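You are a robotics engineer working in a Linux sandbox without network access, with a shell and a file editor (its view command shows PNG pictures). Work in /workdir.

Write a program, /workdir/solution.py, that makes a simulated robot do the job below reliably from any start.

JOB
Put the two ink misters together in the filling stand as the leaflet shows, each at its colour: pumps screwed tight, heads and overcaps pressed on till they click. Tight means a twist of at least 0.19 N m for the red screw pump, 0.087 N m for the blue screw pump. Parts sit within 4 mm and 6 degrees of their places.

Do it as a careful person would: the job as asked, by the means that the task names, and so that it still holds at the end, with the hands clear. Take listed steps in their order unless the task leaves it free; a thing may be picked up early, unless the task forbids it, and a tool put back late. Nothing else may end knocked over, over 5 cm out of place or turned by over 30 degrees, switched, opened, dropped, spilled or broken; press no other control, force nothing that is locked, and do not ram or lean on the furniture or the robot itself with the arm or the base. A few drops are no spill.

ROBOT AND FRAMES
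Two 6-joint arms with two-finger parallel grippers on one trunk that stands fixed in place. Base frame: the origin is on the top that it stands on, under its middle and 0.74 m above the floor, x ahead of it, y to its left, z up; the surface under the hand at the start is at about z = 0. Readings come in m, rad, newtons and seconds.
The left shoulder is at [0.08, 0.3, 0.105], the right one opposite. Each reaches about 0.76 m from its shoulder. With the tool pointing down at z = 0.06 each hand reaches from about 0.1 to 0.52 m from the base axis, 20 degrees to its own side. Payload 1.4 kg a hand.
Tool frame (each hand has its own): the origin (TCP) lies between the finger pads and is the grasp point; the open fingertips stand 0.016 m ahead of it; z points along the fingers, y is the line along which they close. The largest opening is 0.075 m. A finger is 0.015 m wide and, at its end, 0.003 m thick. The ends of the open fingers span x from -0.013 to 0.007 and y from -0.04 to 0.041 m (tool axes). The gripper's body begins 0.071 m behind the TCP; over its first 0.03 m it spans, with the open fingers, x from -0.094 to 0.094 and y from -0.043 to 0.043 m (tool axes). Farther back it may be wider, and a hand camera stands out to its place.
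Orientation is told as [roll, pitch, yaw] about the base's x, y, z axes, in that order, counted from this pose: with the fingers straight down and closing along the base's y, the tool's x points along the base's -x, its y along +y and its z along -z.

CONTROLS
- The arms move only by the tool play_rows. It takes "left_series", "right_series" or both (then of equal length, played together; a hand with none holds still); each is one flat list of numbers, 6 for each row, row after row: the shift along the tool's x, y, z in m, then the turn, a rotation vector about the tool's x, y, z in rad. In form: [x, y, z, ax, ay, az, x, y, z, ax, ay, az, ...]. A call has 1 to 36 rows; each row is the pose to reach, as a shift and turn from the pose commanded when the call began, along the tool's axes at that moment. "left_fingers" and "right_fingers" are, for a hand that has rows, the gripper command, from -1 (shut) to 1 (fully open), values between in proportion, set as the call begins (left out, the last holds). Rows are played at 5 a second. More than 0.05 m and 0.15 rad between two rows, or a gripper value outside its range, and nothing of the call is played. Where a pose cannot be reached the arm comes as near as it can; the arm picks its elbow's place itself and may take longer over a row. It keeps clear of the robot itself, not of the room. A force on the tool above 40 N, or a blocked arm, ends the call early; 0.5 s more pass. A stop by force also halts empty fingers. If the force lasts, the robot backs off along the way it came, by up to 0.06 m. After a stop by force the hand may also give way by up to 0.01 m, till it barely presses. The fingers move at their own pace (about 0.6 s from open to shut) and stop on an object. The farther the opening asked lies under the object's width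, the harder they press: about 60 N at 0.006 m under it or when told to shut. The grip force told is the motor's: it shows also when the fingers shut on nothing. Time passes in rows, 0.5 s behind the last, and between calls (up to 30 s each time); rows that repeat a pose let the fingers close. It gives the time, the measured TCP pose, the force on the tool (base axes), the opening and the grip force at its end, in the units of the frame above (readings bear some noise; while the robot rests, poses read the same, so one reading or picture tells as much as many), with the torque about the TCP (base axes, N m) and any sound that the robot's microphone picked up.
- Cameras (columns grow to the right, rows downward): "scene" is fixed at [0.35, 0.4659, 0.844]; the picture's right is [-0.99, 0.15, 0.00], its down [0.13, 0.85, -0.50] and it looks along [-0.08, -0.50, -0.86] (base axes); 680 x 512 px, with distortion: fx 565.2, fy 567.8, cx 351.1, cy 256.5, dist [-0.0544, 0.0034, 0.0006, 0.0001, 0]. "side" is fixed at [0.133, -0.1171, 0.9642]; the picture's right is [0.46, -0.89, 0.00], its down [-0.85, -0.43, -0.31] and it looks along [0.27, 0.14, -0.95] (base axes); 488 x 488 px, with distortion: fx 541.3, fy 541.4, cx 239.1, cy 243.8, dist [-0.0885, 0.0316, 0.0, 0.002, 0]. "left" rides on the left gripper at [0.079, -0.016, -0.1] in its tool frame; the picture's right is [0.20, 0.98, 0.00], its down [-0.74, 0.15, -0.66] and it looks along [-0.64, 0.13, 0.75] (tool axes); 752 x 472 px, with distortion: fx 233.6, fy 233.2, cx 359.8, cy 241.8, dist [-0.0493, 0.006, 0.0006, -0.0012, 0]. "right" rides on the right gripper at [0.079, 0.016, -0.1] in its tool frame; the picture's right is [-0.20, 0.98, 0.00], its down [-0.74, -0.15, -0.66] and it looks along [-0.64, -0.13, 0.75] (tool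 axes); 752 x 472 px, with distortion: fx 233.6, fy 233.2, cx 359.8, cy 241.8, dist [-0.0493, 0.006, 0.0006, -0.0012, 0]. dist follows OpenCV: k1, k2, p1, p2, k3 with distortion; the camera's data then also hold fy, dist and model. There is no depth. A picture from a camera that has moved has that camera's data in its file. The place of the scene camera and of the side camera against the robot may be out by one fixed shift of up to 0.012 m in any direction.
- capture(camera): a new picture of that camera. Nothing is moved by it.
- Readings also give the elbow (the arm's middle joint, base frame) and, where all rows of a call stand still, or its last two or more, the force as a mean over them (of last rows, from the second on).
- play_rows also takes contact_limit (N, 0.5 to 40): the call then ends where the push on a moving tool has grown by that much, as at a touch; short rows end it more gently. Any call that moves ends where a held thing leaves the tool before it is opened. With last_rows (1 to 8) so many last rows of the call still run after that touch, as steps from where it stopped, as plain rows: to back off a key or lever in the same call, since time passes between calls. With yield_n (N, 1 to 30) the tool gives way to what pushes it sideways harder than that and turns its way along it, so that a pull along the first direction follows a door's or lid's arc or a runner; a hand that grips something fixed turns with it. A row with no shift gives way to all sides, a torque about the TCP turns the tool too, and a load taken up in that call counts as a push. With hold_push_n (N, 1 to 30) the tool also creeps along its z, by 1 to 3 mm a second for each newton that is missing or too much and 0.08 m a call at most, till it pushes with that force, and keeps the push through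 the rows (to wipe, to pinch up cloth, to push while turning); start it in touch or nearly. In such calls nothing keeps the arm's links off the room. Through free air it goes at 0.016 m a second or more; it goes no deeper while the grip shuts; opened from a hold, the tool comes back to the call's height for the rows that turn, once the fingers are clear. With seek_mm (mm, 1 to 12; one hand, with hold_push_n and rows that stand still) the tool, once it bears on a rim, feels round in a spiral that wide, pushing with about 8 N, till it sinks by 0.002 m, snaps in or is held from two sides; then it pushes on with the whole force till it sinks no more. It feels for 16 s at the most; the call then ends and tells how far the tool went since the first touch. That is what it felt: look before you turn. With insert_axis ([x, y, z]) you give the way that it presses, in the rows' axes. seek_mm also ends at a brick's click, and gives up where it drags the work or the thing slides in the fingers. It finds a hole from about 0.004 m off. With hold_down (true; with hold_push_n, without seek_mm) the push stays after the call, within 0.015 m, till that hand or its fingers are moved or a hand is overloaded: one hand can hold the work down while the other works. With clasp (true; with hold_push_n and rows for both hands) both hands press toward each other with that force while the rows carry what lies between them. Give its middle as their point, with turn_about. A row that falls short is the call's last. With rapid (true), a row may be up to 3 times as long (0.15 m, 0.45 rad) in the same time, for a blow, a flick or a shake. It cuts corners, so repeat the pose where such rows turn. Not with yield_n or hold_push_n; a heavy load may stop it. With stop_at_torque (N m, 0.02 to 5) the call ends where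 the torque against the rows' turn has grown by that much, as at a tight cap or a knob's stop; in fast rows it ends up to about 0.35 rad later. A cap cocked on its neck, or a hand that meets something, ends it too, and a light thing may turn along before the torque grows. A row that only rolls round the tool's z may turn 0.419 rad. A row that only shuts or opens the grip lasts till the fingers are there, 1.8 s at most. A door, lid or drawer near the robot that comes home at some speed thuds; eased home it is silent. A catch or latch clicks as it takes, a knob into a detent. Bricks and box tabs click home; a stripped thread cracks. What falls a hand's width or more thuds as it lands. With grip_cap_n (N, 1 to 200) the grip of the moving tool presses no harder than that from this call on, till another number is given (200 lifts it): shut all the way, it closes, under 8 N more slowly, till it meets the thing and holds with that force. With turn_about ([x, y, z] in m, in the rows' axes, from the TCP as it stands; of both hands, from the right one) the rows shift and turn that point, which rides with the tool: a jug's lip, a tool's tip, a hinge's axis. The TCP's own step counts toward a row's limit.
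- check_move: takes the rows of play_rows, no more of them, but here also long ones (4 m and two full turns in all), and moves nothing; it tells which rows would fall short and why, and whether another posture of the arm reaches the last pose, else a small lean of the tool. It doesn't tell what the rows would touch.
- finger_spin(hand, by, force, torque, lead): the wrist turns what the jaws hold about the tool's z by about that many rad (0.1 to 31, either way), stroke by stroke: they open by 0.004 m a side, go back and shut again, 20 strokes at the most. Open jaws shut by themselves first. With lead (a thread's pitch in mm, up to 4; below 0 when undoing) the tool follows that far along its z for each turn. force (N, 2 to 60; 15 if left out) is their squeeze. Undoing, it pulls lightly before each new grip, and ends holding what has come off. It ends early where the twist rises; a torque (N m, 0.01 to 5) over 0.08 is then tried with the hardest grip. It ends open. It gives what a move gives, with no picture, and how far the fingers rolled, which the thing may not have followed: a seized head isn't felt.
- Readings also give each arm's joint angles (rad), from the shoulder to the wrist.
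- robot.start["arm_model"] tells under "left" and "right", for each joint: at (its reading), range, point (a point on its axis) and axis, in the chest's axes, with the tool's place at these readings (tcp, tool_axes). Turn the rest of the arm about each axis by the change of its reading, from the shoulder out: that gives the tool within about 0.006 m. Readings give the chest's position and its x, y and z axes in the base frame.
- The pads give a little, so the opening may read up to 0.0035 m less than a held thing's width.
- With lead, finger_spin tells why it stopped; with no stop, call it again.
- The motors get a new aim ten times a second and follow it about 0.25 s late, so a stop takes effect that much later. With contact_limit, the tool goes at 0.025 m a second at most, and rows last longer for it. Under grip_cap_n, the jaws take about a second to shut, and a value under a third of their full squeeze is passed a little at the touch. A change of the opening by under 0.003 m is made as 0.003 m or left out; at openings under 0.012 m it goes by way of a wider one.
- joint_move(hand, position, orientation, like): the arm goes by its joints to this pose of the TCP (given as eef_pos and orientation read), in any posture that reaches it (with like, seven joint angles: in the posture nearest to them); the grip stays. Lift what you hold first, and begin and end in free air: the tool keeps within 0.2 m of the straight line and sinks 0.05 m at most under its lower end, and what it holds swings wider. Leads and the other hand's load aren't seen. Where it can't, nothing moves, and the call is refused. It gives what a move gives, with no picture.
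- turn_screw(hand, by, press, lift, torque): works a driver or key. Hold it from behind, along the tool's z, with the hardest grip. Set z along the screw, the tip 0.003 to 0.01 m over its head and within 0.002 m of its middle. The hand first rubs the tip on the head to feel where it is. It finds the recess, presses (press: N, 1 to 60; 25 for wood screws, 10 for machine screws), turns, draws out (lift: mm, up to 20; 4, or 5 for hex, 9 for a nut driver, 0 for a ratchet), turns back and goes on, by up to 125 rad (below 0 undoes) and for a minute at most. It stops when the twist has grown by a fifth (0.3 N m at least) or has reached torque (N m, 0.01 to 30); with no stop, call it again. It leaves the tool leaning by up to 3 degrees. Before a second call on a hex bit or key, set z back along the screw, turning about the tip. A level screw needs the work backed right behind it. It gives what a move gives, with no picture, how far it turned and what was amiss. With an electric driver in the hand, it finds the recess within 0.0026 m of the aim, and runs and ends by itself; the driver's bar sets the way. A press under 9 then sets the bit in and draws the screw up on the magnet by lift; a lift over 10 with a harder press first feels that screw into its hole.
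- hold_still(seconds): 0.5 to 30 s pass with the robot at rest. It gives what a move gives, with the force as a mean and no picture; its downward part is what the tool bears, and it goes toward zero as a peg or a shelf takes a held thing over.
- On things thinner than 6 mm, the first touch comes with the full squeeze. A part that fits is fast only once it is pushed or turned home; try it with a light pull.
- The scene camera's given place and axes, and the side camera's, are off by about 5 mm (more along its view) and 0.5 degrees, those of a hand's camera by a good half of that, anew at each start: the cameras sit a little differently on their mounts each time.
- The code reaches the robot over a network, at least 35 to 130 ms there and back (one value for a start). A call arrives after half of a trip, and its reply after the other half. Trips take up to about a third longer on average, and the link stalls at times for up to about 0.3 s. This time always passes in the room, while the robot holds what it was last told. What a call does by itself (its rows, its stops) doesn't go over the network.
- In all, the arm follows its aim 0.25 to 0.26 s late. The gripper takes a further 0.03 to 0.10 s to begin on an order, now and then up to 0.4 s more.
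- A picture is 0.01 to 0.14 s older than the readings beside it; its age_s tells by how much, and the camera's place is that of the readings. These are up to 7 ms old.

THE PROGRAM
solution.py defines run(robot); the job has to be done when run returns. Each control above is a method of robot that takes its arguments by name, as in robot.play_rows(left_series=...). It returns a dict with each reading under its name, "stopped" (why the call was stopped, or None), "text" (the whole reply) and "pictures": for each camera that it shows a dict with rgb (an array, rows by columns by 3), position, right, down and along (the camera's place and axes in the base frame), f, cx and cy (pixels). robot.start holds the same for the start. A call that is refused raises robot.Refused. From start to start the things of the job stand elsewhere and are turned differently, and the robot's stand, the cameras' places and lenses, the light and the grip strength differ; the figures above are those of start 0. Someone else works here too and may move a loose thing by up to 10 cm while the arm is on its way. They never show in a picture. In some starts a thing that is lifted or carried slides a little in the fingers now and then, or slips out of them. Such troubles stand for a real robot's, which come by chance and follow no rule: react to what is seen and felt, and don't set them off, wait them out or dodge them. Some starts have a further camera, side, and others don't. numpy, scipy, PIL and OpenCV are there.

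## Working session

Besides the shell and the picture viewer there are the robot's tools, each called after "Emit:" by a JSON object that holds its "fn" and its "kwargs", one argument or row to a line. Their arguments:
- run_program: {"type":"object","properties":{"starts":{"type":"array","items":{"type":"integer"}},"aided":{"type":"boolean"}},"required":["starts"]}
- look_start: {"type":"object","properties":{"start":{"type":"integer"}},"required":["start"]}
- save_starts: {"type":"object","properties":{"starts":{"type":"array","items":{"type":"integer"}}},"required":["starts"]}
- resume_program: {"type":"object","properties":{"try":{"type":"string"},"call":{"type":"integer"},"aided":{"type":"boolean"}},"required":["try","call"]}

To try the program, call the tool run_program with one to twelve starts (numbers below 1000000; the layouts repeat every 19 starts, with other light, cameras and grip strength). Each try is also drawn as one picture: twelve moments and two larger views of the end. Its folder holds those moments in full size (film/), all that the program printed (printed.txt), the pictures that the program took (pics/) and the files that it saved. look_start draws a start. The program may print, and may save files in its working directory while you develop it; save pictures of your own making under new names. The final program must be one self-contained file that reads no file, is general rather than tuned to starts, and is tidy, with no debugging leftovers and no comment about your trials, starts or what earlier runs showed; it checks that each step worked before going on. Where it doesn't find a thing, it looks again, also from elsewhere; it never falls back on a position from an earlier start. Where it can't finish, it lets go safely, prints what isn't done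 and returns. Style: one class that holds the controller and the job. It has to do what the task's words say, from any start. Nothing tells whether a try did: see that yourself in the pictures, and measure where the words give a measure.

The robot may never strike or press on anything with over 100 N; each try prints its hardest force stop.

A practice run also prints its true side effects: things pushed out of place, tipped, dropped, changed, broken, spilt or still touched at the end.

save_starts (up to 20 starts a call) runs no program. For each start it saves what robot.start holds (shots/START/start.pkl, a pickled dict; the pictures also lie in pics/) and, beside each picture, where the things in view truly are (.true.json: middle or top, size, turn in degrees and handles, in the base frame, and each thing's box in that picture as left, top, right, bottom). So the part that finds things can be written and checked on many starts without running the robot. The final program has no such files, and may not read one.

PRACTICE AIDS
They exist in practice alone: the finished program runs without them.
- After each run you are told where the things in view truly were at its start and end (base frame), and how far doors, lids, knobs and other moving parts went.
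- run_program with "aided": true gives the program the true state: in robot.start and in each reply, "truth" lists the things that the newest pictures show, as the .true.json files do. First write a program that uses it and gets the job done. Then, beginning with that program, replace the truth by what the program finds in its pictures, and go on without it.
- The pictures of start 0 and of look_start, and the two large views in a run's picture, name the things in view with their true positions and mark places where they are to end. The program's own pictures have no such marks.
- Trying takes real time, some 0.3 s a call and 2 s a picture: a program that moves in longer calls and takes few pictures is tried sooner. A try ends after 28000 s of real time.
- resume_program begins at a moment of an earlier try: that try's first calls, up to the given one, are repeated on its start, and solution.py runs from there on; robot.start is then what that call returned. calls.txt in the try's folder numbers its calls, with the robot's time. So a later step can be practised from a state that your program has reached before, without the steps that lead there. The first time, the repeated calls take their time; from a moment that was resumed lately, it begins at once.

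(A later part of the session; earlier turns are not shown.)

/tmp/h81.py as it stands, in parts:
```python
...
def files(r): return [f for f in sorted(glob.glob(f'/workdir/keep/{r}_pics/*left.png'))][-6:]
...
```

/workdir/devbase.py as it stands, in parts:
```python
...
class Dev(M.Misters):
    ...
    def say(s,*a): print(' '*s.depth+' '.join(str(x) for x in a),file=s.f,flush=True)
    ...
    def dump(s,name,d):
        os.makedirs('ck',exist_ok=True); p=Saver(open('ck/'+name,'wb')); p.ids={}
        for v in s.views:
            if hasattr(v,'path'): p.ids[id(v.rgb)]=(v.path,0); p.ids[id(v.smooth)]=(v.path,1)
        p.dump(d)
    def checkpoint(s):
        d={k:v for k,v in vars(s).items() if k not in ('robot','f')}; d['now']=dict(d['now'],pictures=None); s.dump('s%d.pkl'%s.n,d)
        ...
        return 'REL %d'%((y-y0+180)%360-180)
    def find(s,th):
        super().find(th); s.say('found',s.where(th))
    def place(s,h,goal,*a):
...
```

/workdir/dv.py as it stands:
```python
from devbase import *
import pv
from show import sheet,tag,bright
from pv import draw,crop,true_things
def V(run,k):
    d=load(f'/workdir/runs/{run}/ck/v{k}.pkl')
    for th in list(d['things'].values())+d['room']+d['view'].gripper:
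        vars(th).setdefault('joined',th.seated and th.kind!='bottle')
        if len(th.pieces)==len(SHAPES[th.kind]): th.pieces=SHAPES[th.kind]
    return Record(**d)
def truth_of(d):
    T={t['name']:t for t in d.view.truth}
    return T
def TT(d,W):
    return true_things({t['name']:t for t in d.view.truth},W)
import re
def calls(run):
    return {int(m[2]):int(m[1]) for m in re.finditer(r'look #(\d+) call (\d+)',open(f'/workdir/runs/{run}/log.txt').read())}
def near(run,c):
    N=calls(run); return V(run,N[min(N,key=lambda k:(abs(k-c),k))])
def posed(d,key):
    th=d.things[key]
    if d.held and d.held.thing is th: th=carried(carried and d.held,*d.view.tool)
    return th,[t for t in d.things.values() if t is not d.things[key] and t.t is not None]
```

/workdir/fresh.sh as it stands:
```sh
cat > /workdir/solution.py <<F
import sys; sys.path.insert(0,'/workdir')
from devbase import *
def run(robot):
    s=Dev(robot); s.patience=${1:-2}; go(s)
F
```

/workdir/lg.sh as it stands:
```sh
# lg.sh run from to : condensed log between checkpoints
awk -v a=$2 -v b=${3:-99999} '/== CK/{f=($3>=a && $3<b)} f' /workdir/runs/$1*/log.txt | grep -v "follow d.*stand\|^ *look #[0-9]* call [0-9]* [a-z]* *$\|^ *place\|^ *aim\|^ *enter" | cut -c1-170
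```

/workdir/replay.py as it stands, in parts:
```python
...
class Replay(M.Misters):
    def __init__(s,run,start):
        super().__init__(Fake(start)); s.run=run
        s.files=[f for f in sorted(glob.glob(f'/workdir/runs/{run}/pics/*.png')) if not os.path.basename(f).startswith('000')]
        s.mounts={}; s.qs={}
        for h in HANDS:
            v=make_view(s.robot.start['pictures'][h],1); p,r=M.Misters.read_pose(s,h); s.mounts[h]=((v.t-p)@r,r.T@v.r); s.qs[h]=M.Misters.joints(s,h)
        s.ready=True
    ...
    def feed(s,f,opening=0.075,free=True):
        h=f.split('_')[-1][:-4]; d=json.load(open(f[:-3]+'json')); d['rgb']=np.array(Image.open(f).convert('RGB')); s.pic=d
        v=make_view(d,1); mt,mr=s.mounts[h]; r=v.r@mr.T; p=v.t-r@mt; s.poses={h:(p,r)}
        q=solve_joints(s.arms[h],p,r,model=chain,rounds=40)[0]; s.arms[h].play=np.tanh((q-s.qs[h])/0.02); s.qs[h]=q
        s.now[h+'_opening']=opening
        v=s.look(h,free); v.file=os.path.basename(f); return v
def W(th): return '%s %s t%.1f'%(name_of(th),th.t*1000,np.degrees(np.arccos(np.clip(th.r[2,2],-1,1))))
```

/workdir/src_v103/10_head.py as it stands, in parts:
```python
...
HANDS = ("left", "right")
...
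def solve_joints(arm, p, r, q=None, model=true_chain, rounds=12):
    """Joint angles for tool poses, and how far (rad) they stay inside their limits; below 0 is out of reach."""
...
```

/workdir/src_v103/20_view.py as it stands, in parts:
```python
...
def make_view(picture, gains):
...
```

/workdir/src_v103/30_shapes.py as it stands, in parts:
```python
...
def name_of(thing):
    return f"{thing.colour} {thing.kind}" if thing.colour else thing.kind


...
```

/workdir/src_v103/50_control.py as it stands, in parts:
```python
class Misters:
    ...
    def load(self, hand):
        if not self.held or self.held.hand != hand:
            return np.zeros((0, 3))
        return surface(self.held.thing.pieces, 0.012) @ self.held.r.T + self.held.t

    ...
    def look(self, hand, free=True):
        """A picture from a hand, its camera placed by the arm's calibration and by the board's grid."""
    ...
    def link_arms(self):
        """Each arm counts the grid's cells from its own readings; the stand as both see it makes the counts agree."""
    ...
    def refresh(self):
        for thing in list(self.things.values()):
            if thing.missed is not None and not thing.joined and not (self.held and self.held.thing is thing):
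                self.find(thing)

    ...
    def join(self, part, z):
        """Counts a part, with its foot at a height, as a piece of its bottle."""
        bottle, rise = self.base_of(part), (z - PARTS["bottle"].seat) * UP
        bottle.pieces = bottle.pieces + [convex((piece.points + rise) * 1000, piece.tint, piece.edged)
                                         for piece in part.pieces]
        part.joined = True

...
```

View /workdir/view/a.png

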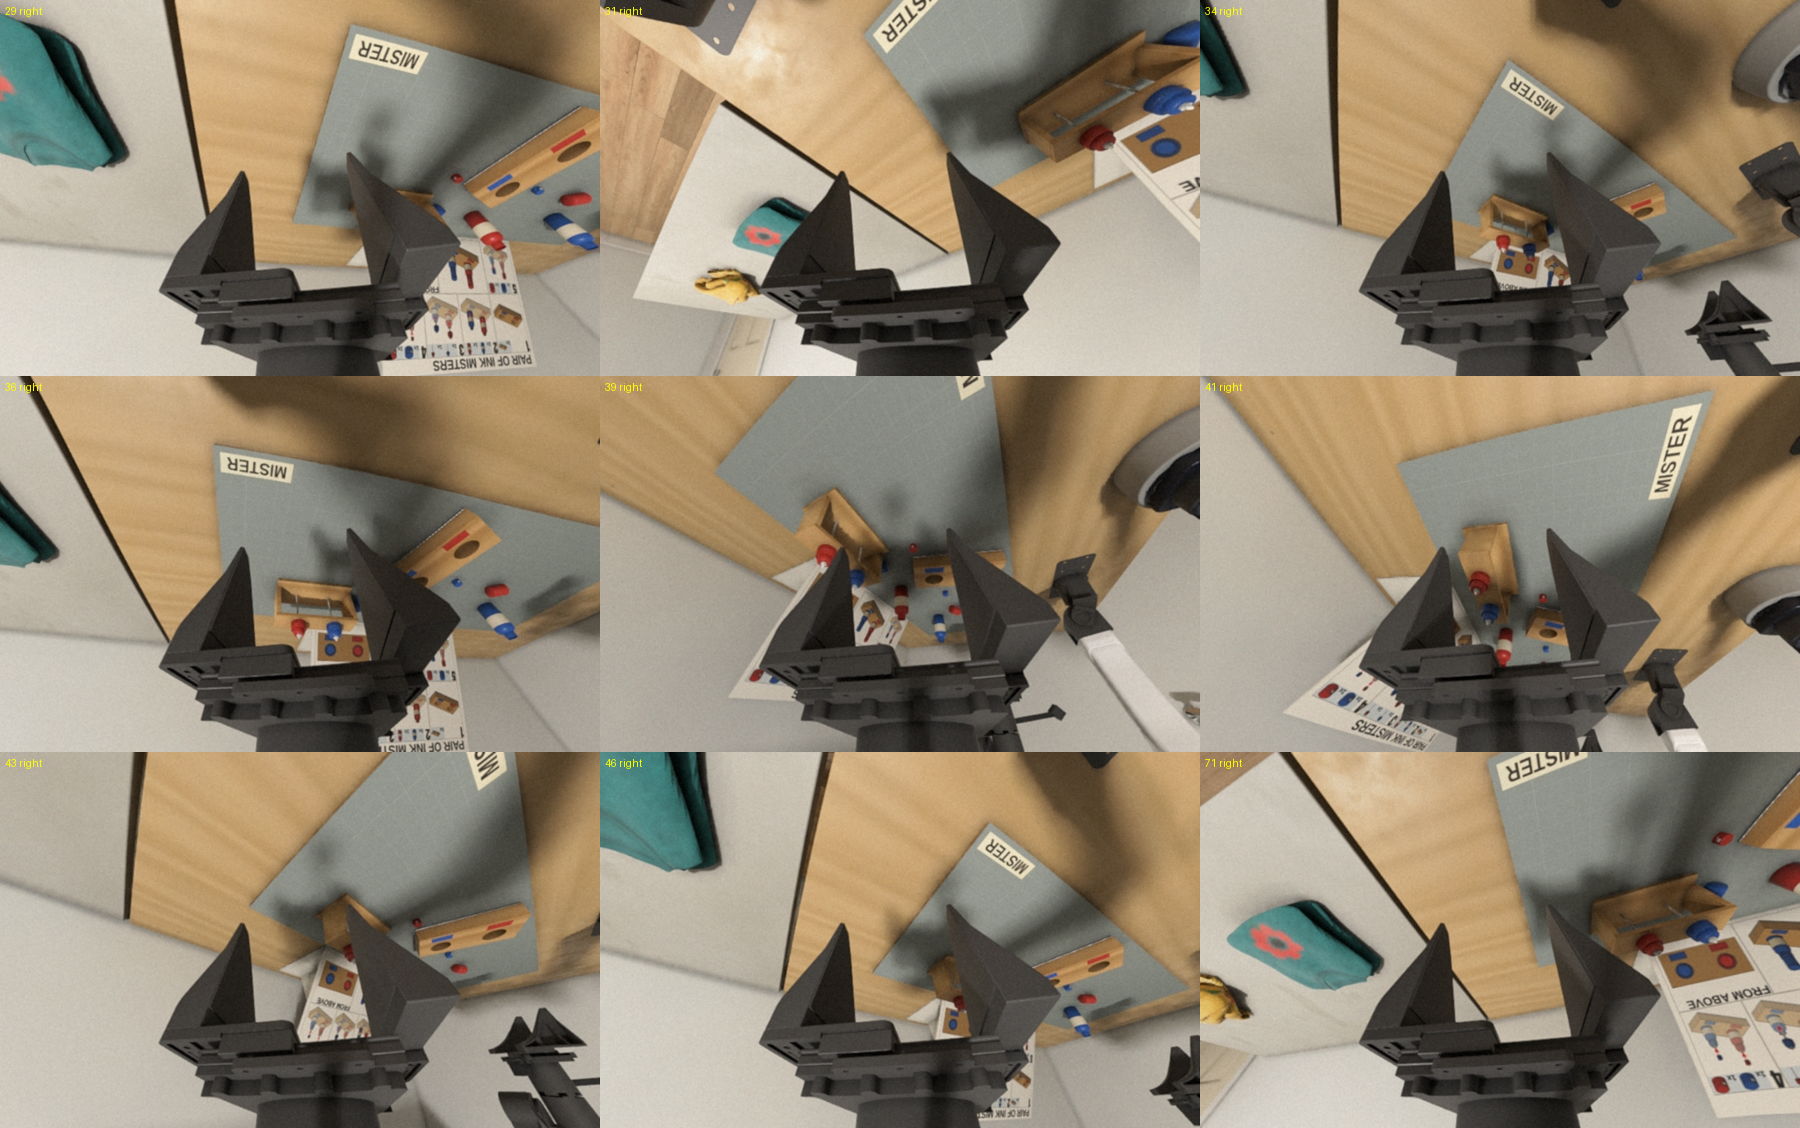

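```bash
cd /workdir && sed -i "s|sorted(glob.glob(f'/workdir/runs/{run}/pics/\*.png'))|sorted(glob.glob(f'/workdir/runs/{run}/pics/*.png'),key=lambda f:int(os.path.basename(f).split('_')[0]))|" replay.py && cat > /tmp/r88.py <<'E'
from replay import *
class R(Replay):
    k=0
    def nxt(s):
        s.k+=1; return s.feed(s.files[s.k-1])
    def sweep(s):
        print('sweep from',os.path.basename(s.files[s.k]))
        for _ in range(16): s.nxt()
    def look_at(s,p,way=None):
        v=s.nxt(); print('look_at',p*1000,v.file); return v
    def candidate(s,th):
        f=super().candidate(th); print(' cand',name_of(th),f and (W(f),'%.2f/%d'%(f.support,f.expected),f.crossed)); return f
s=R('103_start88',88)
s.sweep(); print(s.link_arms())
pickle.dump({k:v for k,v in vars(s).items() if k!='robot'},open('/tmp/s88.pkl','wb'))
s.refresh()
E
sh py /tmp/r88.py
```

```text
sweep from 008_left.png
True
 cand stand ('stand [289.22 103.99   8.  ] t0.0', '0.88/953', True)
 cand red bottle ('red bottle [434.09 140.02   8.  ] t0.0', '0.78/433', True)
 cand blue bottle ('blue bottle [409.96 366.1    8.01] t0.0', '0.92/401', True)
 cand red pump ('red pump [ 420.28 -113.09   82.02] t0.0', '0.59/304', True)
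sweep from 050_left.png
 cand red pump ('red pump [ 420.05 -113.07   82.03] t0.0', '0.88/311', True)
 cand blue pump ('blue pump [419.82 -47.16  82.02] t0.0', '0.89/376', True)
 cand red head ('red head [341.12   8.96   7.99] t0.0', '0.94/246', True)
 cand blue head ('blue head [340.42 210.76   8.  ] t0.0', '0.90/241', True)
 cand red cap ('red cap [336.79 330.01  21.  ] t90.0', '0.96/427', True)
 cand blue cap ('blue cap [442.74  25.44  21.01] t90.0', '0.95/323', True)
```

```bash
cd /workdir && python3 - <<'E'
s=open('devbase.py').read()
if 'def candidate' not in s:
    s=s.replace("    def find(s,th):\n","""    def candidate(s,th):
        f=super().candidate(th); s.say('cand',name_of(th),f and (f.t*1000,'%.2f/%d'%(f.support,f.expected),f.crossed)); return f
    def link_arms(s):
        s.checkpoint(); r=super().link_arms(); s.say('link',r,s.n); return r
    def find(s,th):
""")
    open('devbase.py','w').write(s)
E
sh fresh.sh 8
```

```text
(no output)
```

Emit:
{"fn": "run_program", "kwargs": {
  "starts": [88],
  "aided": true
}}

```text
start 88: the program ran to its end; ended at 2181 s after 934 calls; force stops 0; side effects: none; picture: runs/106_start88/film.png
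truly, at the start (base frame, m): filling stand middle [0.294, 0.094, 0.023], turned -20.0 degrees; red spray bottle middle [0.439, 0.13, 0.051], turned -59.0 degrees; blue spray bottle middle [0.415, 0.356, 0.051], turned 101.0 degrees; red screw pump middle [0.425, -0.123, 0.066], turned -90.0 degrees; red spray head middle [0.346, -0.001, 0.015], turned -10.0 degrees; red overcap middle [0.348, 0.306, 0.021], turned -67.0 degrees; blue screw pump middle [0.425, -0.057, 0.066], turned -90.0 degrees; blue spray head middle [0.345, 0.201, 0.015], turned -63.0 degrees; blue overcap middle [0.432, 0.016, 0.021], turned 178.0 degrees; mister project board middle [0.355, 0.15, 0.004], turned -90.0 degrees; pump rack middle [0.425, -0.09, 0.045], turned -90.0 degrees; mister leaflet middle [0.625, 0.15, 0.133], turned -90.0 degrees; folded teal t-shirt middle [0.326, -0.654, 0.01], turned -91.0 degrees; folded teal t-shirt middle [0.321, -0.659, 0.03], turned -89.0 degrees
truly, at the end (base frame, m): filling stand middle [0.294, 0.094, 0.023], turned -20.0 degrees; red spray bottle middle [0.255, 0.116, 0.055], turned 87.0 degrees; blue spray bottle middle [0.339, 0.085, 0.055], turned -128.0 degrees; red screw pump middle [0.255, 0.116, 0.072], turned 122.0 degrees; red overcap middle [0.255, 0.116, 0.12], turned 74.0 degrees; blue screw pump middle [0.339, 0.085, 0.072], turned 111.0 degrees; blue spray head middle [0.339, 0.085, 0.121], turned -58.0 degrees; blue overcap middle [0.339, 0.085, 0.12], turned 95.0 degrees; mister project board middle [0.355, 0.15, 0.004], turned -90.0 degrees; folded teal t-shirt middle [0.321, -0.659, 0.03], turned -89.0 degrees; folded teal t-shirt middle [0.326, -0.654, 0.01], turned -91.0 degrees; pump rack middle [0.425, -0.09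, 0.045], turned -90.0 degrees; mister leaflet middle [0.625, 0.15, 0.133], turned -90.0 degrees
Both misters are put together.
calls 934 t 2181 491:the red bottle isn't seen where it was; 518:the red bottle isn't seen where it was; 539:the red bottle isn't seen where it was; 660:the red bottle isn't found; 780:the red bottle isn't found
```

```bash
cd /workdir && cp cand_v103.py solution.py; d=$(ls -d runs/*_start88 | tail -1); echo $d; grep -v "^ *fly\|^ *place" $d/log.txt | head -150 | cut -c1-170
```

```text
runs/106_start88
sweep
 look #1 call 7 left  ['stand', 'red bottle', 'blue bottle', 'red pump', 'blue pump', 'red head', 'blue head', 'red cap', 'blue cap']
 look #2 call 9 left  
 look #3 call 11 left  
 look #4 call 13 left  
 look #5 call 15 left  
 look #6 call 17 left  
 look #7 call 19 left  
 look #8 call 21 left  
 look #9 call 24 right UNGAUGED 
 look #10 call 26 right UNGAUGED 
 look #11 call 28 right UNGAUGED 
 look #12 call 30 right  
 look #13 call 32 right  
 look #14 call 34 right  
 look #15 call 36 right  
 look #16 call 38 right UNGAUGED 
link True 38
cand stand (array([289.2, 103.9,   8. ]), '0.89/944', True)
found stand [289.2 103.9   8. ] t0.0 TRUE [289.2 103.9   8. ] t0 y-20
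cand red bottle (array([434.1, 140. ,   8. ]), '0.78/434', True)
found red bottle [434.1 140.    8. ] t0.0 TRUE [434.2 139.9   8. ] t0 y-59
cand blue bottle (array([410. , 366.1,   8. ]), '0.92/395', True)
found blue bottle [410.  366.1   8. ] t0.0 TRUE [410.2 365.9   8. ] t0 y101
cand red pump (array([ 420.3, -113.2,   82. ]), '0.60/303', True)
sweep
 look #17 call 41 left  ['red pump']
 look #18 call 43 left  
 look #19 call 45 left  
 look #20 call 47 left  
 look #21 call 49 left  
 look #22 call 51 left  
 look #23 call 53 left  
 look #24 call 55 left  
 look #25 call 58 right  
 look #26 call 60 right UNGAUGED 
 look #27 call 62 right UNGAUGED 
 look #28 call 64 right  
 look #29 call 66 right  
 look #30 call 68 right  
 look #31 call 70 right  
 look #32 call 72 right  
cand red pump (array([ 420., -113.,   82.]), '0.89/317', True)
found red pump [ 420. -113.   82.] t0.0 TRUE [ 420.2 -113.1   82.5] t0 y-90
cand blue pump (array([419.8, -47.1,  82. ]), '0.88/373', True)
found blue pump [419.8 -47.1  82. ] t0.0 TRUE [420.2 -47.1  82.5] t0 y-90
cand red head (array([341.1,   8.9,   8. ]), '0.94/246', True)
found red head [341.1   8.9   8. ] t0.0 TRUE [341.2   8.9   8.5] t0 y-10
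cand blue head (array([340.4, 210.8,   8. ]), '0.91/240', True)
found blue head [340.4 210.8   8. ] t0.0 TRUE [340.2 210.9   8.5] t0 y-63
cand red cap (array([336.8, 330. ,  21. ]), '0.96/433', True)
found red cap [336.8 330.   21. ] t90.0 TRUE [337.2 330.2  21. ] t90 y-67
cand blue cap (array([412.3,  25.3,  21. ]), '0.94/320', True)
found blue cap [412.3  25.3  21. ] t90.0 TRUE [442.7  25.4  21. ] t90 y178
== CK 72 t=106 real 113 red bottle
pick red_bottle
 grip 73 left 0.05 p [256.5 370.1 162.7] l3 F [1.1 0.  1. ] Mz 0.0 op 50.0 g0
 look #33 call 76 left  
 follow d [-0.5  0.2  0. ] sup 0.89 red bottle [433.6 140.2   8. ] t0.0 TRUE [434.2 139.9   8. ] t0 y-59
 glide 77 err [-0.6  2.4 -1.8] p [432.  143.3 116.3] l20 F [-0.8 -0.3  0.4] Mz -0.07 op 50.0 g0
 look #34 call 81 left  
 follow d [ 0.1  0.1 -0. ] sup 0.88 red bottle [433.7 140.4   8. ] t0.0 TRUE [434.2 139.9   8. ] t0 y-59
 glide 82 err [ 1.3 -0.6  4.6] p [433.8 140.7  74.3] l21 F [ 0.7 -0.1  0.3] Mz -0.04 op 50.0 g0
 look #35 call 83 left  
 follow d [ 0.3  0.  -0. ] sup 0.80 red bottle [434.  140.4   8. ] t0.0 TRUE [434.2 139.9   8. ] t0 y-59
 glide 84 err [0.3 0.  2.3] p [433.1 140.8  72.2] l20 F [-0.2 -0.6  0.4] Mz -0.01 op 50.0 g0
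 look #36 call 85 left  
 follow d [ 0.  0. -0.] sup 0.82 red bottle [434.  140.4   8. ] t0.0 TRUE [434.2 139.9   8. ] t0 y-59
 glide 86 err [0.7 0.6 0.3] p [433.1 141.5  69.6] l20 F [-0.4  0.4  1.1] Mz -0.01 op 50.0 g0
 look #37 call 87 left  
 follow d [ 0.  0. -0.] sup 0.86 red bottle [434.  140.5   8. ] t0.0 TRUE [434.2 139.9   8. ] t0 y-59
 grip 88 left 0 20 p [433.4 142.5  69.4] l20 F [-0.8  0.8  1.7] Mz -0.04 op 33.2 g16
 look #38 call 89 left  
 glide 90 err [-1.6  0.4 -4.3] p [431.8 142.9 120.4] l19 F [-1.3  0.6 -1.9] Mz 0.05 op 33.0 g16
== CK 90 t=161 real 150 red bottle
put
 enter 0 0.038 0.0006 0.008 0 0.003
  aim left red_bottle 0.038 0.0006 0 [0. 0. 0.]
   look #39 call 92 left  
   hold sup 0.73 0.71 /93 red bottle [251.4 128.7  66.6] t0.8 TRUE [251.8 128.4  67. ] t2 y-75
   follow d [-0.   0.4  0. ] sup 0.90 stand [289.2 104.3   8. ] t0.0 TRUE [289.2 104.3   8. ] t0 y-20
   glide 93 err [1.1 1.  0.4] p [249.4 128.8 107.1] l22 F [ 1.4 -0.8  0.6] Mz -0.01 op 33.0 g15
   look #40 call 97 left  
   hold sup 0.75 0.75 /93 red bottle [250.7 124.9  44.2] t1.5 TRUE [249.4 128.2  45.1] t4 y-75
   follow d [-0.  0.  0.] sup 0.93 stand [289.2 104.3   8. ] t0.0 TRUE [289.2 104.3   8. ] t0 y-20
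   look #41 call 99 left  
   hold sup 0.78 0.78 /93 red bottle [250.9 127.3  43.5] t1.2 TRUE [249.4 130.2  44.1] t4 y-75
   follow d [ 0. -0.  0.] sup 0.94 stand [289.2 104.3   8. ] t0.0 TRUE [289.2 104.3   8. ] t0 y-20
   look #42 call 101 left  
   hold sup 0.77 0.78 /93 red bottle [249.9 126.   43.7] t1.4 TRUE [248.4 129.2  45.1] t4 y-75
   follow d [-0. -0.  0.] sup 0.92 stand [289.1 104.3   8. ] t0.0 TRUE [289.1 104.3   8. ] t0 y-20
  swing 102 left [20.4  0.9 59.4] 0.01374 p [247.  127.3  95.7] l19 F [-1.   1.3  3.3] Mz 0.0 op 33.0 g16
  look #43 call 103 left  
 glide 104 err [ 9.2 -7.1 18.6] p [256.2 120.1  92.4] l23 F [-0.5  1.8 12.9] Mz -0.02 op 33.2 g17
 push 105 left . 3 p [258.8 117.8  92.3] l23 F [0.3 0.7 6. ] Mz 0.0 op 33.0 g16
 push 106 left . 0 p [257.6 120.6  88.1] l22 F [ 0.8  0.9 -1.1] Mz 0.0 op 33.0 g17
 release
  grip 107 left 0.05 p [257.8 120.5  89.1] l22 F [ 0.9 -1.5 -0.3] Mz 0.01 op 50.0 g0
  glide 108 err [ 0.6  0.  -1.9] p [258.4 120.5 126.6] l22 F [-0.2  0.  -1.2] Mz -0.01 op 50.0 g0
 look #44 call 109 left  ['red bottle']
 follow d [ 0.  -0.1  0. ] sup 0.93 stand [289.1 104.2   8. ] t0.0 TRUE [289.1 104.2   8. ] t0 y-20
 inspect sup 0.88/91 red bottle [249.1 126.9  12. ] t0.0 TRUE [249.1 126.2  12. ] t0 y-74 
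== CK 109 t=209 real 204 red bottle
== CK 109 t=209 real 204 blue bottle
pick blue_bottle
 grip 110 left 0.05 p [258.3 120.5 127.1] l22 F [-1.  0. -2.] Mz -0.02 op 50.0 g0
 look #45 call 112 left  
 follow d [-0.2 -0.2  0. ] sup 0.88 blue bottle [409.8 365.9   8. ] t0.0 TRUE [410.1 366.2   8. ] t0 y101
 glide 113 err [ 0.8 -0.5  1.6] p [409.3 365.2 119.5] l21 F [-1.2 -1.1  0.8] Mz 0.04 op 50.0 g0
 look #46 call 115 left  
 follow d [-0.1 -0.   0. ] sup 0.90 blue bottle [409.7 365.9   8. ] t0.0 TRUE [410.1 366.2   8. ] t0 y101
 glide 116 err [-1.3  0.6  3.6] p [407.  365.9  73.5] l20 F [-0.5  0.9  1.6] Mz -0.01 op 50.0 g0
 look #47 call 117 left  
 follow d [0.1 0.3 0. ] sup 0.85 blue bottle [409.8 366.2   8. ] t0.0 TRUE [410.1 366.2   8. ] t0 y101
 glide 118 err [1.  0.1 0.1] p [409.5 366.4  70. ] l20 F [ 0.4 -0.3  0.8] Mz 0.02 op 50.0 g0
 look #48 call 119 left  
 follow d [0. 0. 0.] sup 0.85 blue bottle [409.8 366.2   8. ] t0.0 TRUE [410.1 366.2   8. ] t0 y101
 grip 120 left 0 20 p [409.2 366.6  69.4] l20 F [-1.  -0.5  3.6] Mz -0.02 op 34.4 g16
 look #49 call 121 left  
 glide 122 err [-0.1 -1.   0.2] p [409.1 365.6 125. ] l20 F [-0.6 -0.3 -1.5] Mz -0.03 op 34.4 g17
== CK 122 t=233 real 222 blue bottle
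put
 enter 0 0.038 0.0006 0.008 0 0.003
  aim left blue_bottle 0.038 0.0006 0 [0. 0. 0.]
   look #50 call 124 left  
   hold sup 0.77 0.78 /95 blue bottle [332.3  97.1  63.3] t1.3 TRUE [332.7  95.6  63. ] t1 y52
   follow d [0.  0.1 0. ] sup 0.91 stand [289.2 104.4   8. ] t0.0 TRUE [289.2 104.4   8. ] t0 y-20
   glide 125 err [-0.1 -0.1  1.1] p [333.6  96.2 107.1] l21 F [ 2.3 -1.6  0.4] Mz 0.01 op 34.4 g16
   look #51 call 129 left  
   hold sup 0.78 0.79 /95 blue bottle [335.6  93.9  45.5] t1.3 TRUE [334.7  93.8  46. ] t1 y52
   follow d [ 0.1 -0.1  0. ] sup 0.94 stand [289.3 104.3   8. ] t0.0 TRUE [289.3 104.3   8. ] t0 y-20
   look #52 call 133 left  
   hold sup 0.78 0.80 /96 blue bottle [334.9  95.4  43.4] t1.1 TRUE [333.8  95.7  44. ] t1 y51
   follow d [-0.  0.  0.] sup 0.94 stand [289.3 104.3   8. ] t0.0 TRUE [289.3 104.3   8. ] t0 y-20
  swing 134 left [21.2  0.2 58.2] 0.01344 p [333.   95.4  92.2] l19 F [-1.   1.8  0.2] Mz 0.01 op 34.4 g16
  look #53 call 135 left  
 glide 136 err [0.  1.2 0.6] p [333.   96.5  73.6] l19 F [ 0.3 -0.7  2.7] Mz -0.03 op 34.4 g16
 push 137 left . 3 p [333.2  96.5  73.1] l19 F [-0.8  0.4  4.1] Mz 0.03 op 34.4 g16
 push 138 left . 0 p [332.9  95.7  73.8] l19 F [-1.6  0.8  1.2] Mz -0.05 op 34.4 g16
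 release
  grip 139 left 0.05 p [332.9  95.6  73.9] l19 F [ 0.3  0.8 -0.6] Mz -0.02 op 50.4 g0
  glide 140 err [ 0.6  2.  -1.9] p [333.5  97.6 126.4] l19 F [-1.   1.1 -1.4] Mz 0.02 op 50.4 g0
 look #54 call 141 left  
 follow d [-0.1  0.1  0. ] sup 0.92 stand [289.2 104.4   8. ] t0.0 TRUE [289.2 104.4   8. ] t0 y-20
 inspect sup 0.70/82 blue bottle [333.1  97.2  12. ] t0.0 TRUE [333.2  97.4  12. ] t0 y52 
== CK 141 t=287 real 271 blue bottle
== CK 141 t=287 real 271 red pump
pick red_pump
 grip 142 right 0.035 p [ 257.  -348.   161.2] l4 F [-0.1  0.2 -0.1] Mz 0.01 op 35.0 g0
 look #55 call 145 right  
```

```bash
cd /workdir && grep -n "== CK\|!!" runs/106_start88/log.txt | cut -c1-100; sh lg.sh 106_start88 440 800 | grep -v "^ *fly\|^ *look #" | head -150
```

```text
91:== CK 72 t=106 real 113 red bottle
114:== CK 90 t=161 real 150 red bottle
146:== CK 109 t=209 real 204 red bottle
147:== CK 109 t=209 real 204 blue bottle
166:== CK 122 t=233 real 222 blue bottle
194:== CK 141 t=287 real 271 blue bottle
195:== CK 141 t=287 real 271 red pump
212:== CK 154 t=320 real 292 red pump
312:== CK 223 t=518 real 492 red pump
376:== CK 284 t=684 real 623 blue pump
396:== CK 299 t=718 real 646 blue pump
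467:== CK 350 t=879 real 789 blue pump
533:== CK 416 t=1067 real 920 red head
535:== CK 416 t=1067 real 920 red head
554:== CK 431 t=1107 real 947 red head
584:== CK 447 t=1137 real 974 red head
585:== CK 447 t=1137 real 974 blue head
587:== CK 447 t=1137 real 974 blue head
603:== CK 458 t=1160 real 992 blue head
629:== CK 474 t=1195 real 1028 blue head
630:== CK 474 t=1195 real 1028 red cap
636:== CK 476 t=1200 real 1031 red cap
652:== CK 489 t=1236 real 1053 red cap
660:!!  the red bottle isn't seen where it was
662:== CK 491 t=1241 real 1058 red cap
713:!!  the red bottle isn't seen where it was
715:== CK 518 t=1321 real 1143 red cap
746:!!  the red bottle isn't seen where it was
748:== CK 539 t=1382 real 1211 red cap
894:!!  the red bottle isn't found
896:== CK 660 t=1573 real 1363 red cap
1041:!!  the red bottle isn't found
1043:== CK 780 t=1770 real 1525 red cap
1080:== CK 801 t=1816 real 1567 red bottle
1132:== CK 840 t=1870 real 1617 red cap
1133:== CK 840 t=1870 real 1617 blue cap
1143:== CK 844 t=1882 real 1624 blue cap
1160:== CK 857 t=1922 real 1655 blue cap
1174:== CK 868 t=1962 real 1706 blue cap
1186:== CK 872 t=1970 real 1713 blue cap
1202:== CK 885 t=2006 real 1735 blue cap
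1246:== CK 914 t=2119 real 1849 blue cap
== CK 447 t=1137 real 974 red head
== CK 447 t=1137 real 974 blue head
tell_ends blue_head
== CK 447 t=1137 real 974 blue head
pick blue_head
 grip 448 left 0.03 p [248.4 127.1 163. ] l8 F [-1.7  1.2 -0.8] Mz 0.01 op 30.4 g0
 follow d [-0.2  0.3 -0. ] sup 0.87 blue head [340.2 211.1   8. ] t0.0 TRUE [340.2 211.4   8.5] t0 y-63
 glide 451 err [-2.  -0.4 -2.9] p [337.9 212.6  42.3] l10 F [-0.4 -0.3  1.7] Mz 0.05 op 30.4 g0
 follow d [-0.1  0.1 -0. ] sup 0.85 blue head [340.1 211.2   8. ] t0.0 TRUE [340.2 211.4   8.5] t0 y-63
 glide 454 err [ 0.4  0.8 -0. ] p [339.  213.4  27.7] l10 F [0.6 0.4 0.8] Mz 0.02 op 30.4 g0
 follow d [-0.3  0.5 -0. ] sup 0.78 blue head [339.8 211.7   8. ] t0.0 TRUE [340.2 211.4   8.5] t0 y-63
 grip 456 left 0 30 p [338.6 212.9  26.3] l10 F [-0.3  0.6  1.6] Mz -0.01 op 13.2 g31
 glide 458 err [-0.7  1.1 -0.5] p [337.9 214.   57.3] l9 F [-0.6  0.2 -0.9] Mz -0.01 op 13.0 g30
== CK 458 t=1160 real 992 blue head
put
   hold sup 0.57 0.53 0.63 0.64 0.60 0.18 /29 blue head [334.4  95.3 146.1] t1.1 TRUE [334.1  95.5 146.5] t1 y-57
   follow d [0.1 0.4 0. ] sup 0.74 blue bottle [334.3  94.4  12. ] t0.1 TRUE [335.2  94.4  12. ] t0 y-127
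   glide 461 err [ 0.8  0.8 -0.9] p [333.2  97.5 142.5] l11 F [ 2.9 -1.   1. ] Mz -0.01 op 13.0 g31
   hold sup 0.55 0.53 0.56 0.55 0.49 0.29 /29 blue head [334.3  94.9 125.3] t1.1 TRUE [334.1  95.5 125.5] t1 y-57
   follow d [-0.2  0.1  0. ] sup 0.73 blue bottle [334.2  94.4  12. ] t0.1 TRUE [335.2  94.4  12. ] t0 y-127
  swing 466 left [ 0.9  0.  18.4] 0.01427 p [333.3  96.  133.2] l9 F [-2.   0.7  3.7] Mz -0.01 op 13.0 g30
 push 468 left . 8 p [332.8  95.7 132.4] l9 F [-0.6  1.7  9.5] Mz -0.01 op 13.0 g30
 push 469 left . 14 p [332.4  95.8 131.7] l9 F [ 0.3  0.  14.8] Mz -0.01 op 13.0 g30
  [470 play_rows] None ['heard: snap']
 push 470 left . 20 p [333.3  96.5 129.9] l9 F [-0.7  0.  20.3] Mz -0.02 op 13.0 g30
 push 471 left . 0 p [333.7  95.5 132.6] l9 F [-2.   0.9 -0.2] Mz 0.03 op 13.0 g30
 release
  grip 472 left 0.03 p [333.9  95.4 132.9] l9 F [-1.1  1.3 -0.9] Mz 0.02 op 30.0 g0
  glide 473 err [0.3 0.2 0. ] p [334.2  95.6 162.1] l9 F [-2.4  2.2 -1.7] Mz -0.02 op 30.0 g0
 follow d [-0.1  0.2  0. ] sup 0.74 blue bottle [334.1  94.6  12. ] t0.1 TRUE [335.2  94.4  12. ] t0 y-127
 inspect sup 0.72/23 blue head [334.3  94.7 115.2] t0.1 TRUE [335.2  94.4 114.5] t0 y-57 
== CK 474 t=1195 real 1028 blue head
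== CK 474 t=1195 real 1028 red cap
tell_ends red_cap
 look_at [350.1 299.9  21. ] [ 361.4 -818.2  447.2]
 follow d [0.  0.2 0. ] sup 0.93 red cap [336.8 330.2  21. ] t90.0 TRUE [337.1 330.6  21. ] t90 y-67
== CK 476 t=1200 real 1031 red cap
pick red_cap
 grip 477 left 0.0415 p [322.4 251.5 142.6] l33 F [ 0.6 -1.3 -0.2] Mz -0.02 op 41.0 g0
 follow d [-0.1  0.1  0. ] sup 0.90 red cap [336.7 330.3  21. ] t90.0 TRUE [337.1 330.6  21. ] t90 y-67
 glide 480 err [-0.1 -1.9 -0.5] p [344.2 311.8  57.6] l10 F [-0.1 -0.7  0.4] Mz 0.01 op 41.0 g0
 follow d [-0.1  0.1 -0. ] sup 0.91 red cap [336.6 330.3  21. ] t90.0 TRUE [337.1 330.6  21. ] t90 y-67
 glide 485 err [ 0.2 -0.6 -0.4] p [343.4 313.4  28.5] l10 F [0.5 0.4 0.6] Mz -0.03 op 41.0 g0
 follow d [0.1 0.  0. ] sup 0.85 red cap [336.6 330.4  21. ] t90.0 TRUE [337.1 330.6  21. ] t90 y-67
 grip 487 left 0 12 p [342.6 313.8  26.6] l10 F [-0.8 -0.2  0.6] Mz -0.04 op 24.6 g8
 glide 489 err [-0.3 -1.3 -0. ] p [342.4 312.4  73.9] l10 F [-0.1  0.  -1.4] Mz 0.03 op 24.6 g8
== CK 489 t=1236 real 1053 red cap
put
   hold SLID [ 2.2 -0.7 -0.5] [ 0.2  0.2 -0. ] sup 0.43 0.41 0.67 0.65 0.33 0.35 /33 red cap [253.6 124.1 145.4] t1.7 TRUE [252.3 125.1 152.5] t1 y103
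   follow d [0. 0. 0.] sup 0.27 0.26 0.70 red bottle [249.4 126.3  12.1] t0.2 TRUE [250.2 126.4  12. ] t0 y102
!!  the red bottle isn't seen where it was
recover
== CK 491 t=1241 real 1058 red cap
cand red bottle (array([462.8, 115.1,   0. ]), '0.33/101', False)
look_at [249.6 126.6  91.8]
cand red bottle (array([250.9, 127. ,  12. ]), '0.49/275', True)
look_at [249.6 126.6  91.8]
cand red bottle (array([250.5, 127. ,  12. ]), '0.58/391', True)
look_at [250.5 127.   91.7]
cand red bottle (array([250.3, 126.9,  12. ]), '0.64/514', True)
found red bottle [250.3 126.9  12. ] t0.0 TRUE [250.3 126.2  12. ] t0 y102
put
   hold sup 0.62 0.62 0.61 0.60 0.33 0.30 /34 red cap [252.3 127.9 150.3] t1.2 TRUE [251.4 126.  153.5] t1 y103
   follow d [ 0.4  1.5 -0. ] sup 0.66 red bottle [250.7 128.3  12. ] t0.1 TRUE [250.3 126.2  12. ] t0 y102
   glide 500 err [-0.2 -0.4  7.8] p [248.1 133.  162. ] l81 F [ 0.2 -0.1  1.2] Mz -0.03 op 24.6 g9
   hold sup 0.69 0.64 /35 red cap [249.5 128.2 133.5] t1.8 TRUE [249.4 126.7 136.5] t2 y103
   follow d [-0.9  0.8 -0. ] sup 0.78 red bottle [249.8 129.2  12. ] t0.1 TRUE [250.3 126.2  12. ] t0 y102
  swing 505 left [20.4  0.   8.3] 0.01352 p [251.3 131.9 140.6] l79 F [-0.6  0.6  0. ] Mz 0.0 op 24.6 g9
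   hold sup 0.49 0.48 0.52 0.53 0.33 0.30 /34 red cap [251.2 127.1 119.7] t2.4 TRUE [252.4 125.7 122.5] t2 y103
   follow d [-0.4 -1.4  0. ] sup 0.80 red bottle [249.4 127.8  12. ] t0.1 TRUE [250.3 126.2  12. ] t0 y102
   hold sup 0.62 0.63 0.69 0.68 0.35 0.31 /35 red cap [248.9 127.3 116.6] t1.8 TRUE [248.4 126.7 119.5] t2 y103
   follow d [ 0.1  0.4 -0. ] sup 0.74 red bottle [249.6 128.2  12. ] t0.1 TRUE [250.3 126.2  12. ] t0 y102
   hold sup 0.66 0.59 /34 red cap [248.6 127.8 117.3] t2.0 TRUE [248.4 126.7 120.5] t2 y103
   follow d [-0.2 -0.3  0. ] sup 0.79 red bottle [249.3 127.9  12. ] t0.2 TRUE [250.3 126.2  12. ] t0 y102
  swing 514 left [20.2 -0.3  8.3] 0.01432 p [248.8 132.2 124.4] l79 F [-0.4  0.1  0.3] Mz 0.0 op 24.6 g8
 release
  grip 516 left 0.0415 p [249.7 132.8 123.4] l79 F [-0.5  1.2  0.4] Mz 0.04 op 41.6 g0
  glide 517 err [-1.1 -1.9  3.6] p [248.6 130.9 173.4] l80 F [-0.9  0.1 -2.5] Mz 0.0 op 41.6 g0
 follow d [0. 0. 0.] sup 0.29 0.26 0.70 red bottle [249.3 127.9  12. ] t0.2 TRUE [249.3 127.2  12. ] t0 y102
 inspect sup 0.70/58 red cap [248.5 127.7 103. ] t2.3 TRUE [249.3 127.2 105.5] t0 y102 
!!  the red bottle isn't seen where it was
recover
== CK 518 t=1321 real 1143 red cap
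cand red bottle (array([332., -98.,  25.]), '0.40/24', False)
look_at [249.2 127.7  91.7]
cand red bottle (array([249.3, 127.3,  12. ]), '0.66/127', True)
found red bottle [249.3 127.3  12. ] t0.0 TRUE [249.1 127.3  12. ] t0 y102
press_home red_cap
 grip 521 left 0 20 p [242.2 134.8 148.1] l33 F [ 0.8 -0.1  1.4] Mz -0.01 op 23.2 g16
  follow d [ 0.7 -0.1  0. ] sup 0.88 red bottle [250.  127.2  12. ] t0.0 TRUE [250.1 127.3  12. ] t0 y102
  glide 524 err [-1.2 -0.2 -0.1] p [247.8 128.4 157.1] l21 F [ 1.6 -0.9  1.8] Mz 0.0 op 23.2 g17
  follow d [-0.7  0.1 -0. ] sup 0.89 red bottle [249.3 127.3  12. ] t0.0 TRUE [249.1 127.3  12. ] t0 y102
  follow d [ 0.4 -0.5  0. ] sup 0.88 red bottle [249.7 126.8  12. ] t0.0 TRUE [250.3 125.5  12. ] t1 y101
 swing 533 left [ 7.  0. 16.] 0.0109 p [250.7 126.2 150.3] l22 F [-0.7  2.1  3.4] Mz -0.02 op 23.2 g16
 push 534 left . 10 p [250.1 126.6 148.6] l21 F [-0.6  0.4 12.4] Mz 0.01 op 23.2 g16
  [535 play_rows] None ['heard: snap']
 push 535 left . 16 p [246.5 130.7 145.1] l19 F [-0.7  0.5 17.3] Mz -0.01 op 23.7 g18
 push 536 left . 0 p [247.7 130.  147.3] l20 F [ 0.1 -1.1  0. ] Mz 0.0 op 23.7 g18
 glide 537 err [1.7 1.5 1.5] p [249.4 131.4 181.9] l20 F [-1.1  1.  -1.5] Mz 0.04 op 23.7 g18
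 grip 538 left 0.05 p [248.9 131.4 182. ] l20 F [-1.4  0.7 -1.4] Mz 0.02 op 49.6 g0
 follow d [0. 0. 0.] sup 0.04 0.20 0.23 red bottle [249.7 126.8  12. ] t0.0 TRUE [250.7 108.3  23.5] t15 y98
 inspect sup 0.23/59 red cap [248.5 127.7 103. ] t2.3 TRUE [245.7  98.3 113. ] t15 y84 
!!  the red bottle isn't seen where it was
recover
== CK 539 t=1382 real 1211 red cap
cand red bottle (array([271.7,  70.5,  38. ]), '0.31/75', False)
look_at [249.7 126.7  91.7]
cand red bottle (array([250.1, 120.8,  21.1]), '0.41/251', True)
look_at [249.7 126.7  91.7]
cand red bottle (array([251.5, 118.5,  18.9]), '0.36/381', True)
look_at [249.7 126.7  91.7]
cand red bottle (array([250.1, 123.9,  20.9]), '0.38/513', True)
sweep
cand red bottle (array([247.6, 128.9,  12. ]), '0.63/32', False)
look_at [247.6 128.9  91.7]
cand red bottle (array([250.3, 127.6,  24. ]), '0.59/661', True)
look_at [248.2 111.1 102. ]
cand red bottle (array([249.7, 124.2,  21.4]), '0.46/782', True)
look_at [249.7 126.7  91.7]
cand red bottle (array([251.8, 117.6,  12. ]), '0.32/392', True)
sweep
cand red bottle (array([247.4, 121.9,  12. ]), '0.56/514', True)
look_at [247.4 121.8  91.7]
cand red bottle (array([247.5, 121.3,  12. ]), '0.56/529', True)
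look_at [247.5 121.3  91.7]
cand red bottle (array([247.3, 121.2,  12. ]), '0.54/517', True)
look_at [247.3 121.1  91.7]
cand red bottle (array([247.2, 121.1,  12. ]), '0.51/589', True)
sweep
!!  the red bottle isn't found
recover
== CK 660 t=1573 real 1363 red cap
cand red bottle (array([247.6, 122.3,  12. ]), '0.58/206', True)
look_at [249.7 126.7  91.7]
cand red bottle (array([249.1, 129.5,  14.4]), '0.62/861', True)
look_at [246.4 117.9  93.2]
cand red bottle (array([249. , 129.2,  14.3]), '0.61/904', True)
look_at [246.4 117.9  93.2]
cand red bottle (array([248.8, 129.3,  14.2]), '0.60/953', True)
sweep
cand red bottle (array([247.6, 122.5,  12. ]), '0.59/387', True)
look_at [247.6 122.5  91.7]
cand red bottle (array([247.8, 121.5,  12. ]), '0.56/448', True)
look_at [247.8 121.5  91.7]
cand red bottle (array([247.7, 121.3,  12. ]), '0.53/449', True)
look_at [247.8 121.2  91.7]
cand red bottle (array([247.5, 121.2,  12. ]), '0.51/571', True)
sweep
cand red bottle (array([247.6, 122.5,  12. ]), '0.57/430', True)
look_at [247.6 122.4  91.7]
```

```bash
cd /workdir && cat > /tmp/r88.py <<'E'
from replay import *
class R(Replay):
    k=0
    def feed2(s,f,cmd):
        h=f.split('_')[-1][:-4]; d=json.load(open(f[:-3]+'json')); d['rgb']=np.array(Image.open(f).convert('RGB')); s.pic=d
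        v=make_view(d,1); mt,mr=s.mounts[h]; r=v.r@mr.T; p=v.t-r@mt; s.poses={h:(p,r)}
        q=solve_joints(s.arms[h],p,r,cmd,model=chain,rounds=40)[0]; s.arms[h].play=np.tanh((cmd-q)/0.004); s.qs[h]=q
        s.now[h+'_opening']=0.075
        v=s.look(h); v.file=os.path.basename(f); return v
    def sweep(s):
        roll, s.sweeps = np.eye(6)[5] * (0, 0.5, -0.5, 0.25, -0.25)[s.sweeps % 5], s.sweeps + 1
        for hand in HANDS:
            arm=s.arms[hand]
            for q in arm.survey:
                s.k+=1; s.feed2(s.files[s.k-1],np.clip(q + roll, arm.limits[:, 0] + 0.02, arm.limits[:, 1] - 0.02))
        print('sweep',' '.join(v.file[:-4]+('' if v.slack<1 else '!') for v in s.views[-16:]))
        print(' errors',{h:s.arms[h].errors[:12]*1000 for h in HANDS})
    def look_at(s,p,way=None):
        print('look_at',p*1000); raise SystemExit
    def candidate(s,th):
        f=super().candidate(th); print(' cand',name_of(th),f and (W(f),'%.2f/%d'%(f.support,f.expected),f.crossed)); return f
if __name__=='__main__':
    s=R('103_start88',88)
    for _ in range(5):
        s.views=[]; s.sweep(); ok=s.link_arms(); print(ok)
        if ok: break
    s.refresh(); print([(name_of(t),t.missed) for t in s.things.values()]); s.refresh()
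E
sh py /tmp/r88.py; sed -n 36,44p runs/103_start88/calls.txt;  sed -n 70,76p runs/103_start88/calls.txt; sed -n 104,110p runs/103_start88/calls.txt;  sed -n 138,144p runs/103_start88/calls.txt; sed -n 172,180p runs/103_start88/calls.txt;  sed -n 36,44p runs/106_start88/calls.txt;  sed -n 70,76p runs/106_start88/calls.txt
```

```text
sweep 008_left 011_left 013_left 016_left 018_left 020_left 023_left 025_left 029_right! 031_right 034_right! 036_right 039_right 041_right 043_right! 046_right!
 errors {'left': array([ -1.71,   8.56,  -4.63,  -1.35, -21.63,  -5.12,   0.09,   3.6 ,   1.74,   7.24,  23.71,  23.98]), 'right': array([ -8.56, -11.71,   2.  ,  -4.84, -12.16,  61.45,   0.4 ,   0.62,   2.6 , -12.17,  -4.03,   4.28])}
False
sweep 050_left 053_left 055_left 058_left 060_left 062_left 065_left 067_left 071_right! 073_right 076_right! 078_right! 080_right 083_right 085_right! 087_right!
 errors {'left': array([ -1.71,   8.56,  -4.63,  -0.92, -22.5 ,  -4.34,   0.1 ,   5.05,   1.83,   5.8 ,  23.41,  23.  ]), 'right': array([ -3.77,  -8.47,  -1.31,  -2.26, -18.54,  53.59,   0.23,  -1.63,   5.12,  -1.81,  -5.96,  -2.93])}
False
sweep 091_left 093_left 096_left 098_left 100_left 103_left 105_left 107_left 111_right! 113_right! 116_right! 118_right 120_right 123_right 125_right 127_right!
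 errors {'left': array([ -1.82,   8.67,  -4.14,  -1.49, -22.54,  -5.75,   0.08,   5.51,   1.93,   5.43,  24.52,  24.5 ]), 'right': array([ -3.69,  -5.36,  -3.78,  -1.38, -16.21,  45.57,   0.19,  -1.18,   6.9 ,  -7.41,  -5.31, -11.41])}
False
sweep 131_left 133_left 136_left 138_left 140_left 142_left 145_left 147_left 150_right! 152_right 155_right! 157_right 159_right 161_right 163_right! 166_right!
 errors {'left': array([ -1.89,   8.88,  -3.56,  -1.38, -23.08,  -6.13,   0.08,   5.77,   2.21,   5.54,  24.4 ,  24.95]), 'right': array([ -2.27,  -5.89,  -3.08,  -1.26, -18.64,  45.75,   0.16,  -1.9 ,   7.86,  -4.2 ,  -5.99, -10.49])}
False
sweep 168_right! 172_left 174_left 176_left 179_left 181_left 183_left 185_left 187_left 189_left 193_right! 195_right! 197_right! 199_right 202_right 204_right
 errors {'left': array([ -1.7 ,   8.54,  -4.16,  -1.23, -22.51,  -4.47,   0.08,   5.64,   2.76,   4.72,  23.75,  22.96]), 'right': array([ -2.9 ,  -6.54,  -2.63,  -3.51, -18.4 ,  46.06,   0.23,  -1.89,  10.17,  -7.13,  -8.6 ,  -9.72])}
True
 cand stand ('stand [289.31 104.3    8.01] t0.0', '0.85/769', True)
 cand red bottle ('red bottle [433.98 139.92   8.01] t0.0', '0.89/524', True)
 cand blue bottle ('blue bottle [409.88 366.17   8.01] t0.0', '0.93/448', True)
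 cand red pump ('red pump [340.54 320.56  21.5 ] t90.0', '0.61/369', True)
sweep 206_right! 208_right! 213_left 219_left 221_left 223_left 225_left 229_left 235_left 239_left 241_left 247_left 251_left 257_left 259_left 261_left
 errors {'left': array([ -2.29,   8.79,  -4.41,  -0.84, -23.19,  -5.41,   0.11,   7.27,  -0.05,   6.18,  23.77,  23.01]), 'right': array([ -2.9 ,  -6.54,  -2.63,  -3.51, -18.4 ,  46.06,   0.23,  -1.89,  10.17,  -7.13,  -8.6 ,  -9.72])}
 cand red pump ('red pump [ 420.65 -115.12   82.01] t0.0', '0.64/249', True)
look_at [ 420.65 -115.12   94.21]
36 46.3 s capture
37 48.5 s play_rows
38 48.5 s capture
39 53.9 s play_rows
40 56.5 s play_rows
41 56.5 s capture
42 59.3 s play_rows
43 59.4 s capture
44 62.8 s play_rows
70 95.4 s capture
71 97.4 s play_rows
72 97.5 s capture
73 103.4 s play_rows
74 105.0 s play_rows
75 105.0 s capture
76 107.8 s play_rows
104 142.9 s capture
105 145.1 s play_rows
106 145.1 s capture
107 157.9 s play_rows
108 160.0 s play_rows
109 160.1 s capture
110 162.9 s play_rows
138 197.9 s capture
139 200.0 s play_rows
140 200.0 s capture
141 205.6 s play_rows
142 205.7 s capture
143 211.3 s play_rows
144 213.9 s play_rows
172 251.5 s capture
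173 253.6 s play_rows
174 253.7 s capture
175 256.3 s play_rows
176 256.3 s capture
177 258.5 s play_rows
178 258.6 s capture
179 277.7 s play_rows
180 279.5 s play_rows
36 46.7 s capture
37 48.7 s play_rows
38 48.8 s capture
39 62.5 s play_rows
40 65.0 s play_rows
41 65.1 s capture
42 67.9 s play_rows
43 68.0 s capture
44 71.4 s play_rows
70 104.2 s capture
71 106.2 s play_rows
72 106.3 s capture
73 124.1 s play_rows
74 126.3 s play_rows
75 129.8 s play_rows
76 129.9 s capture
```

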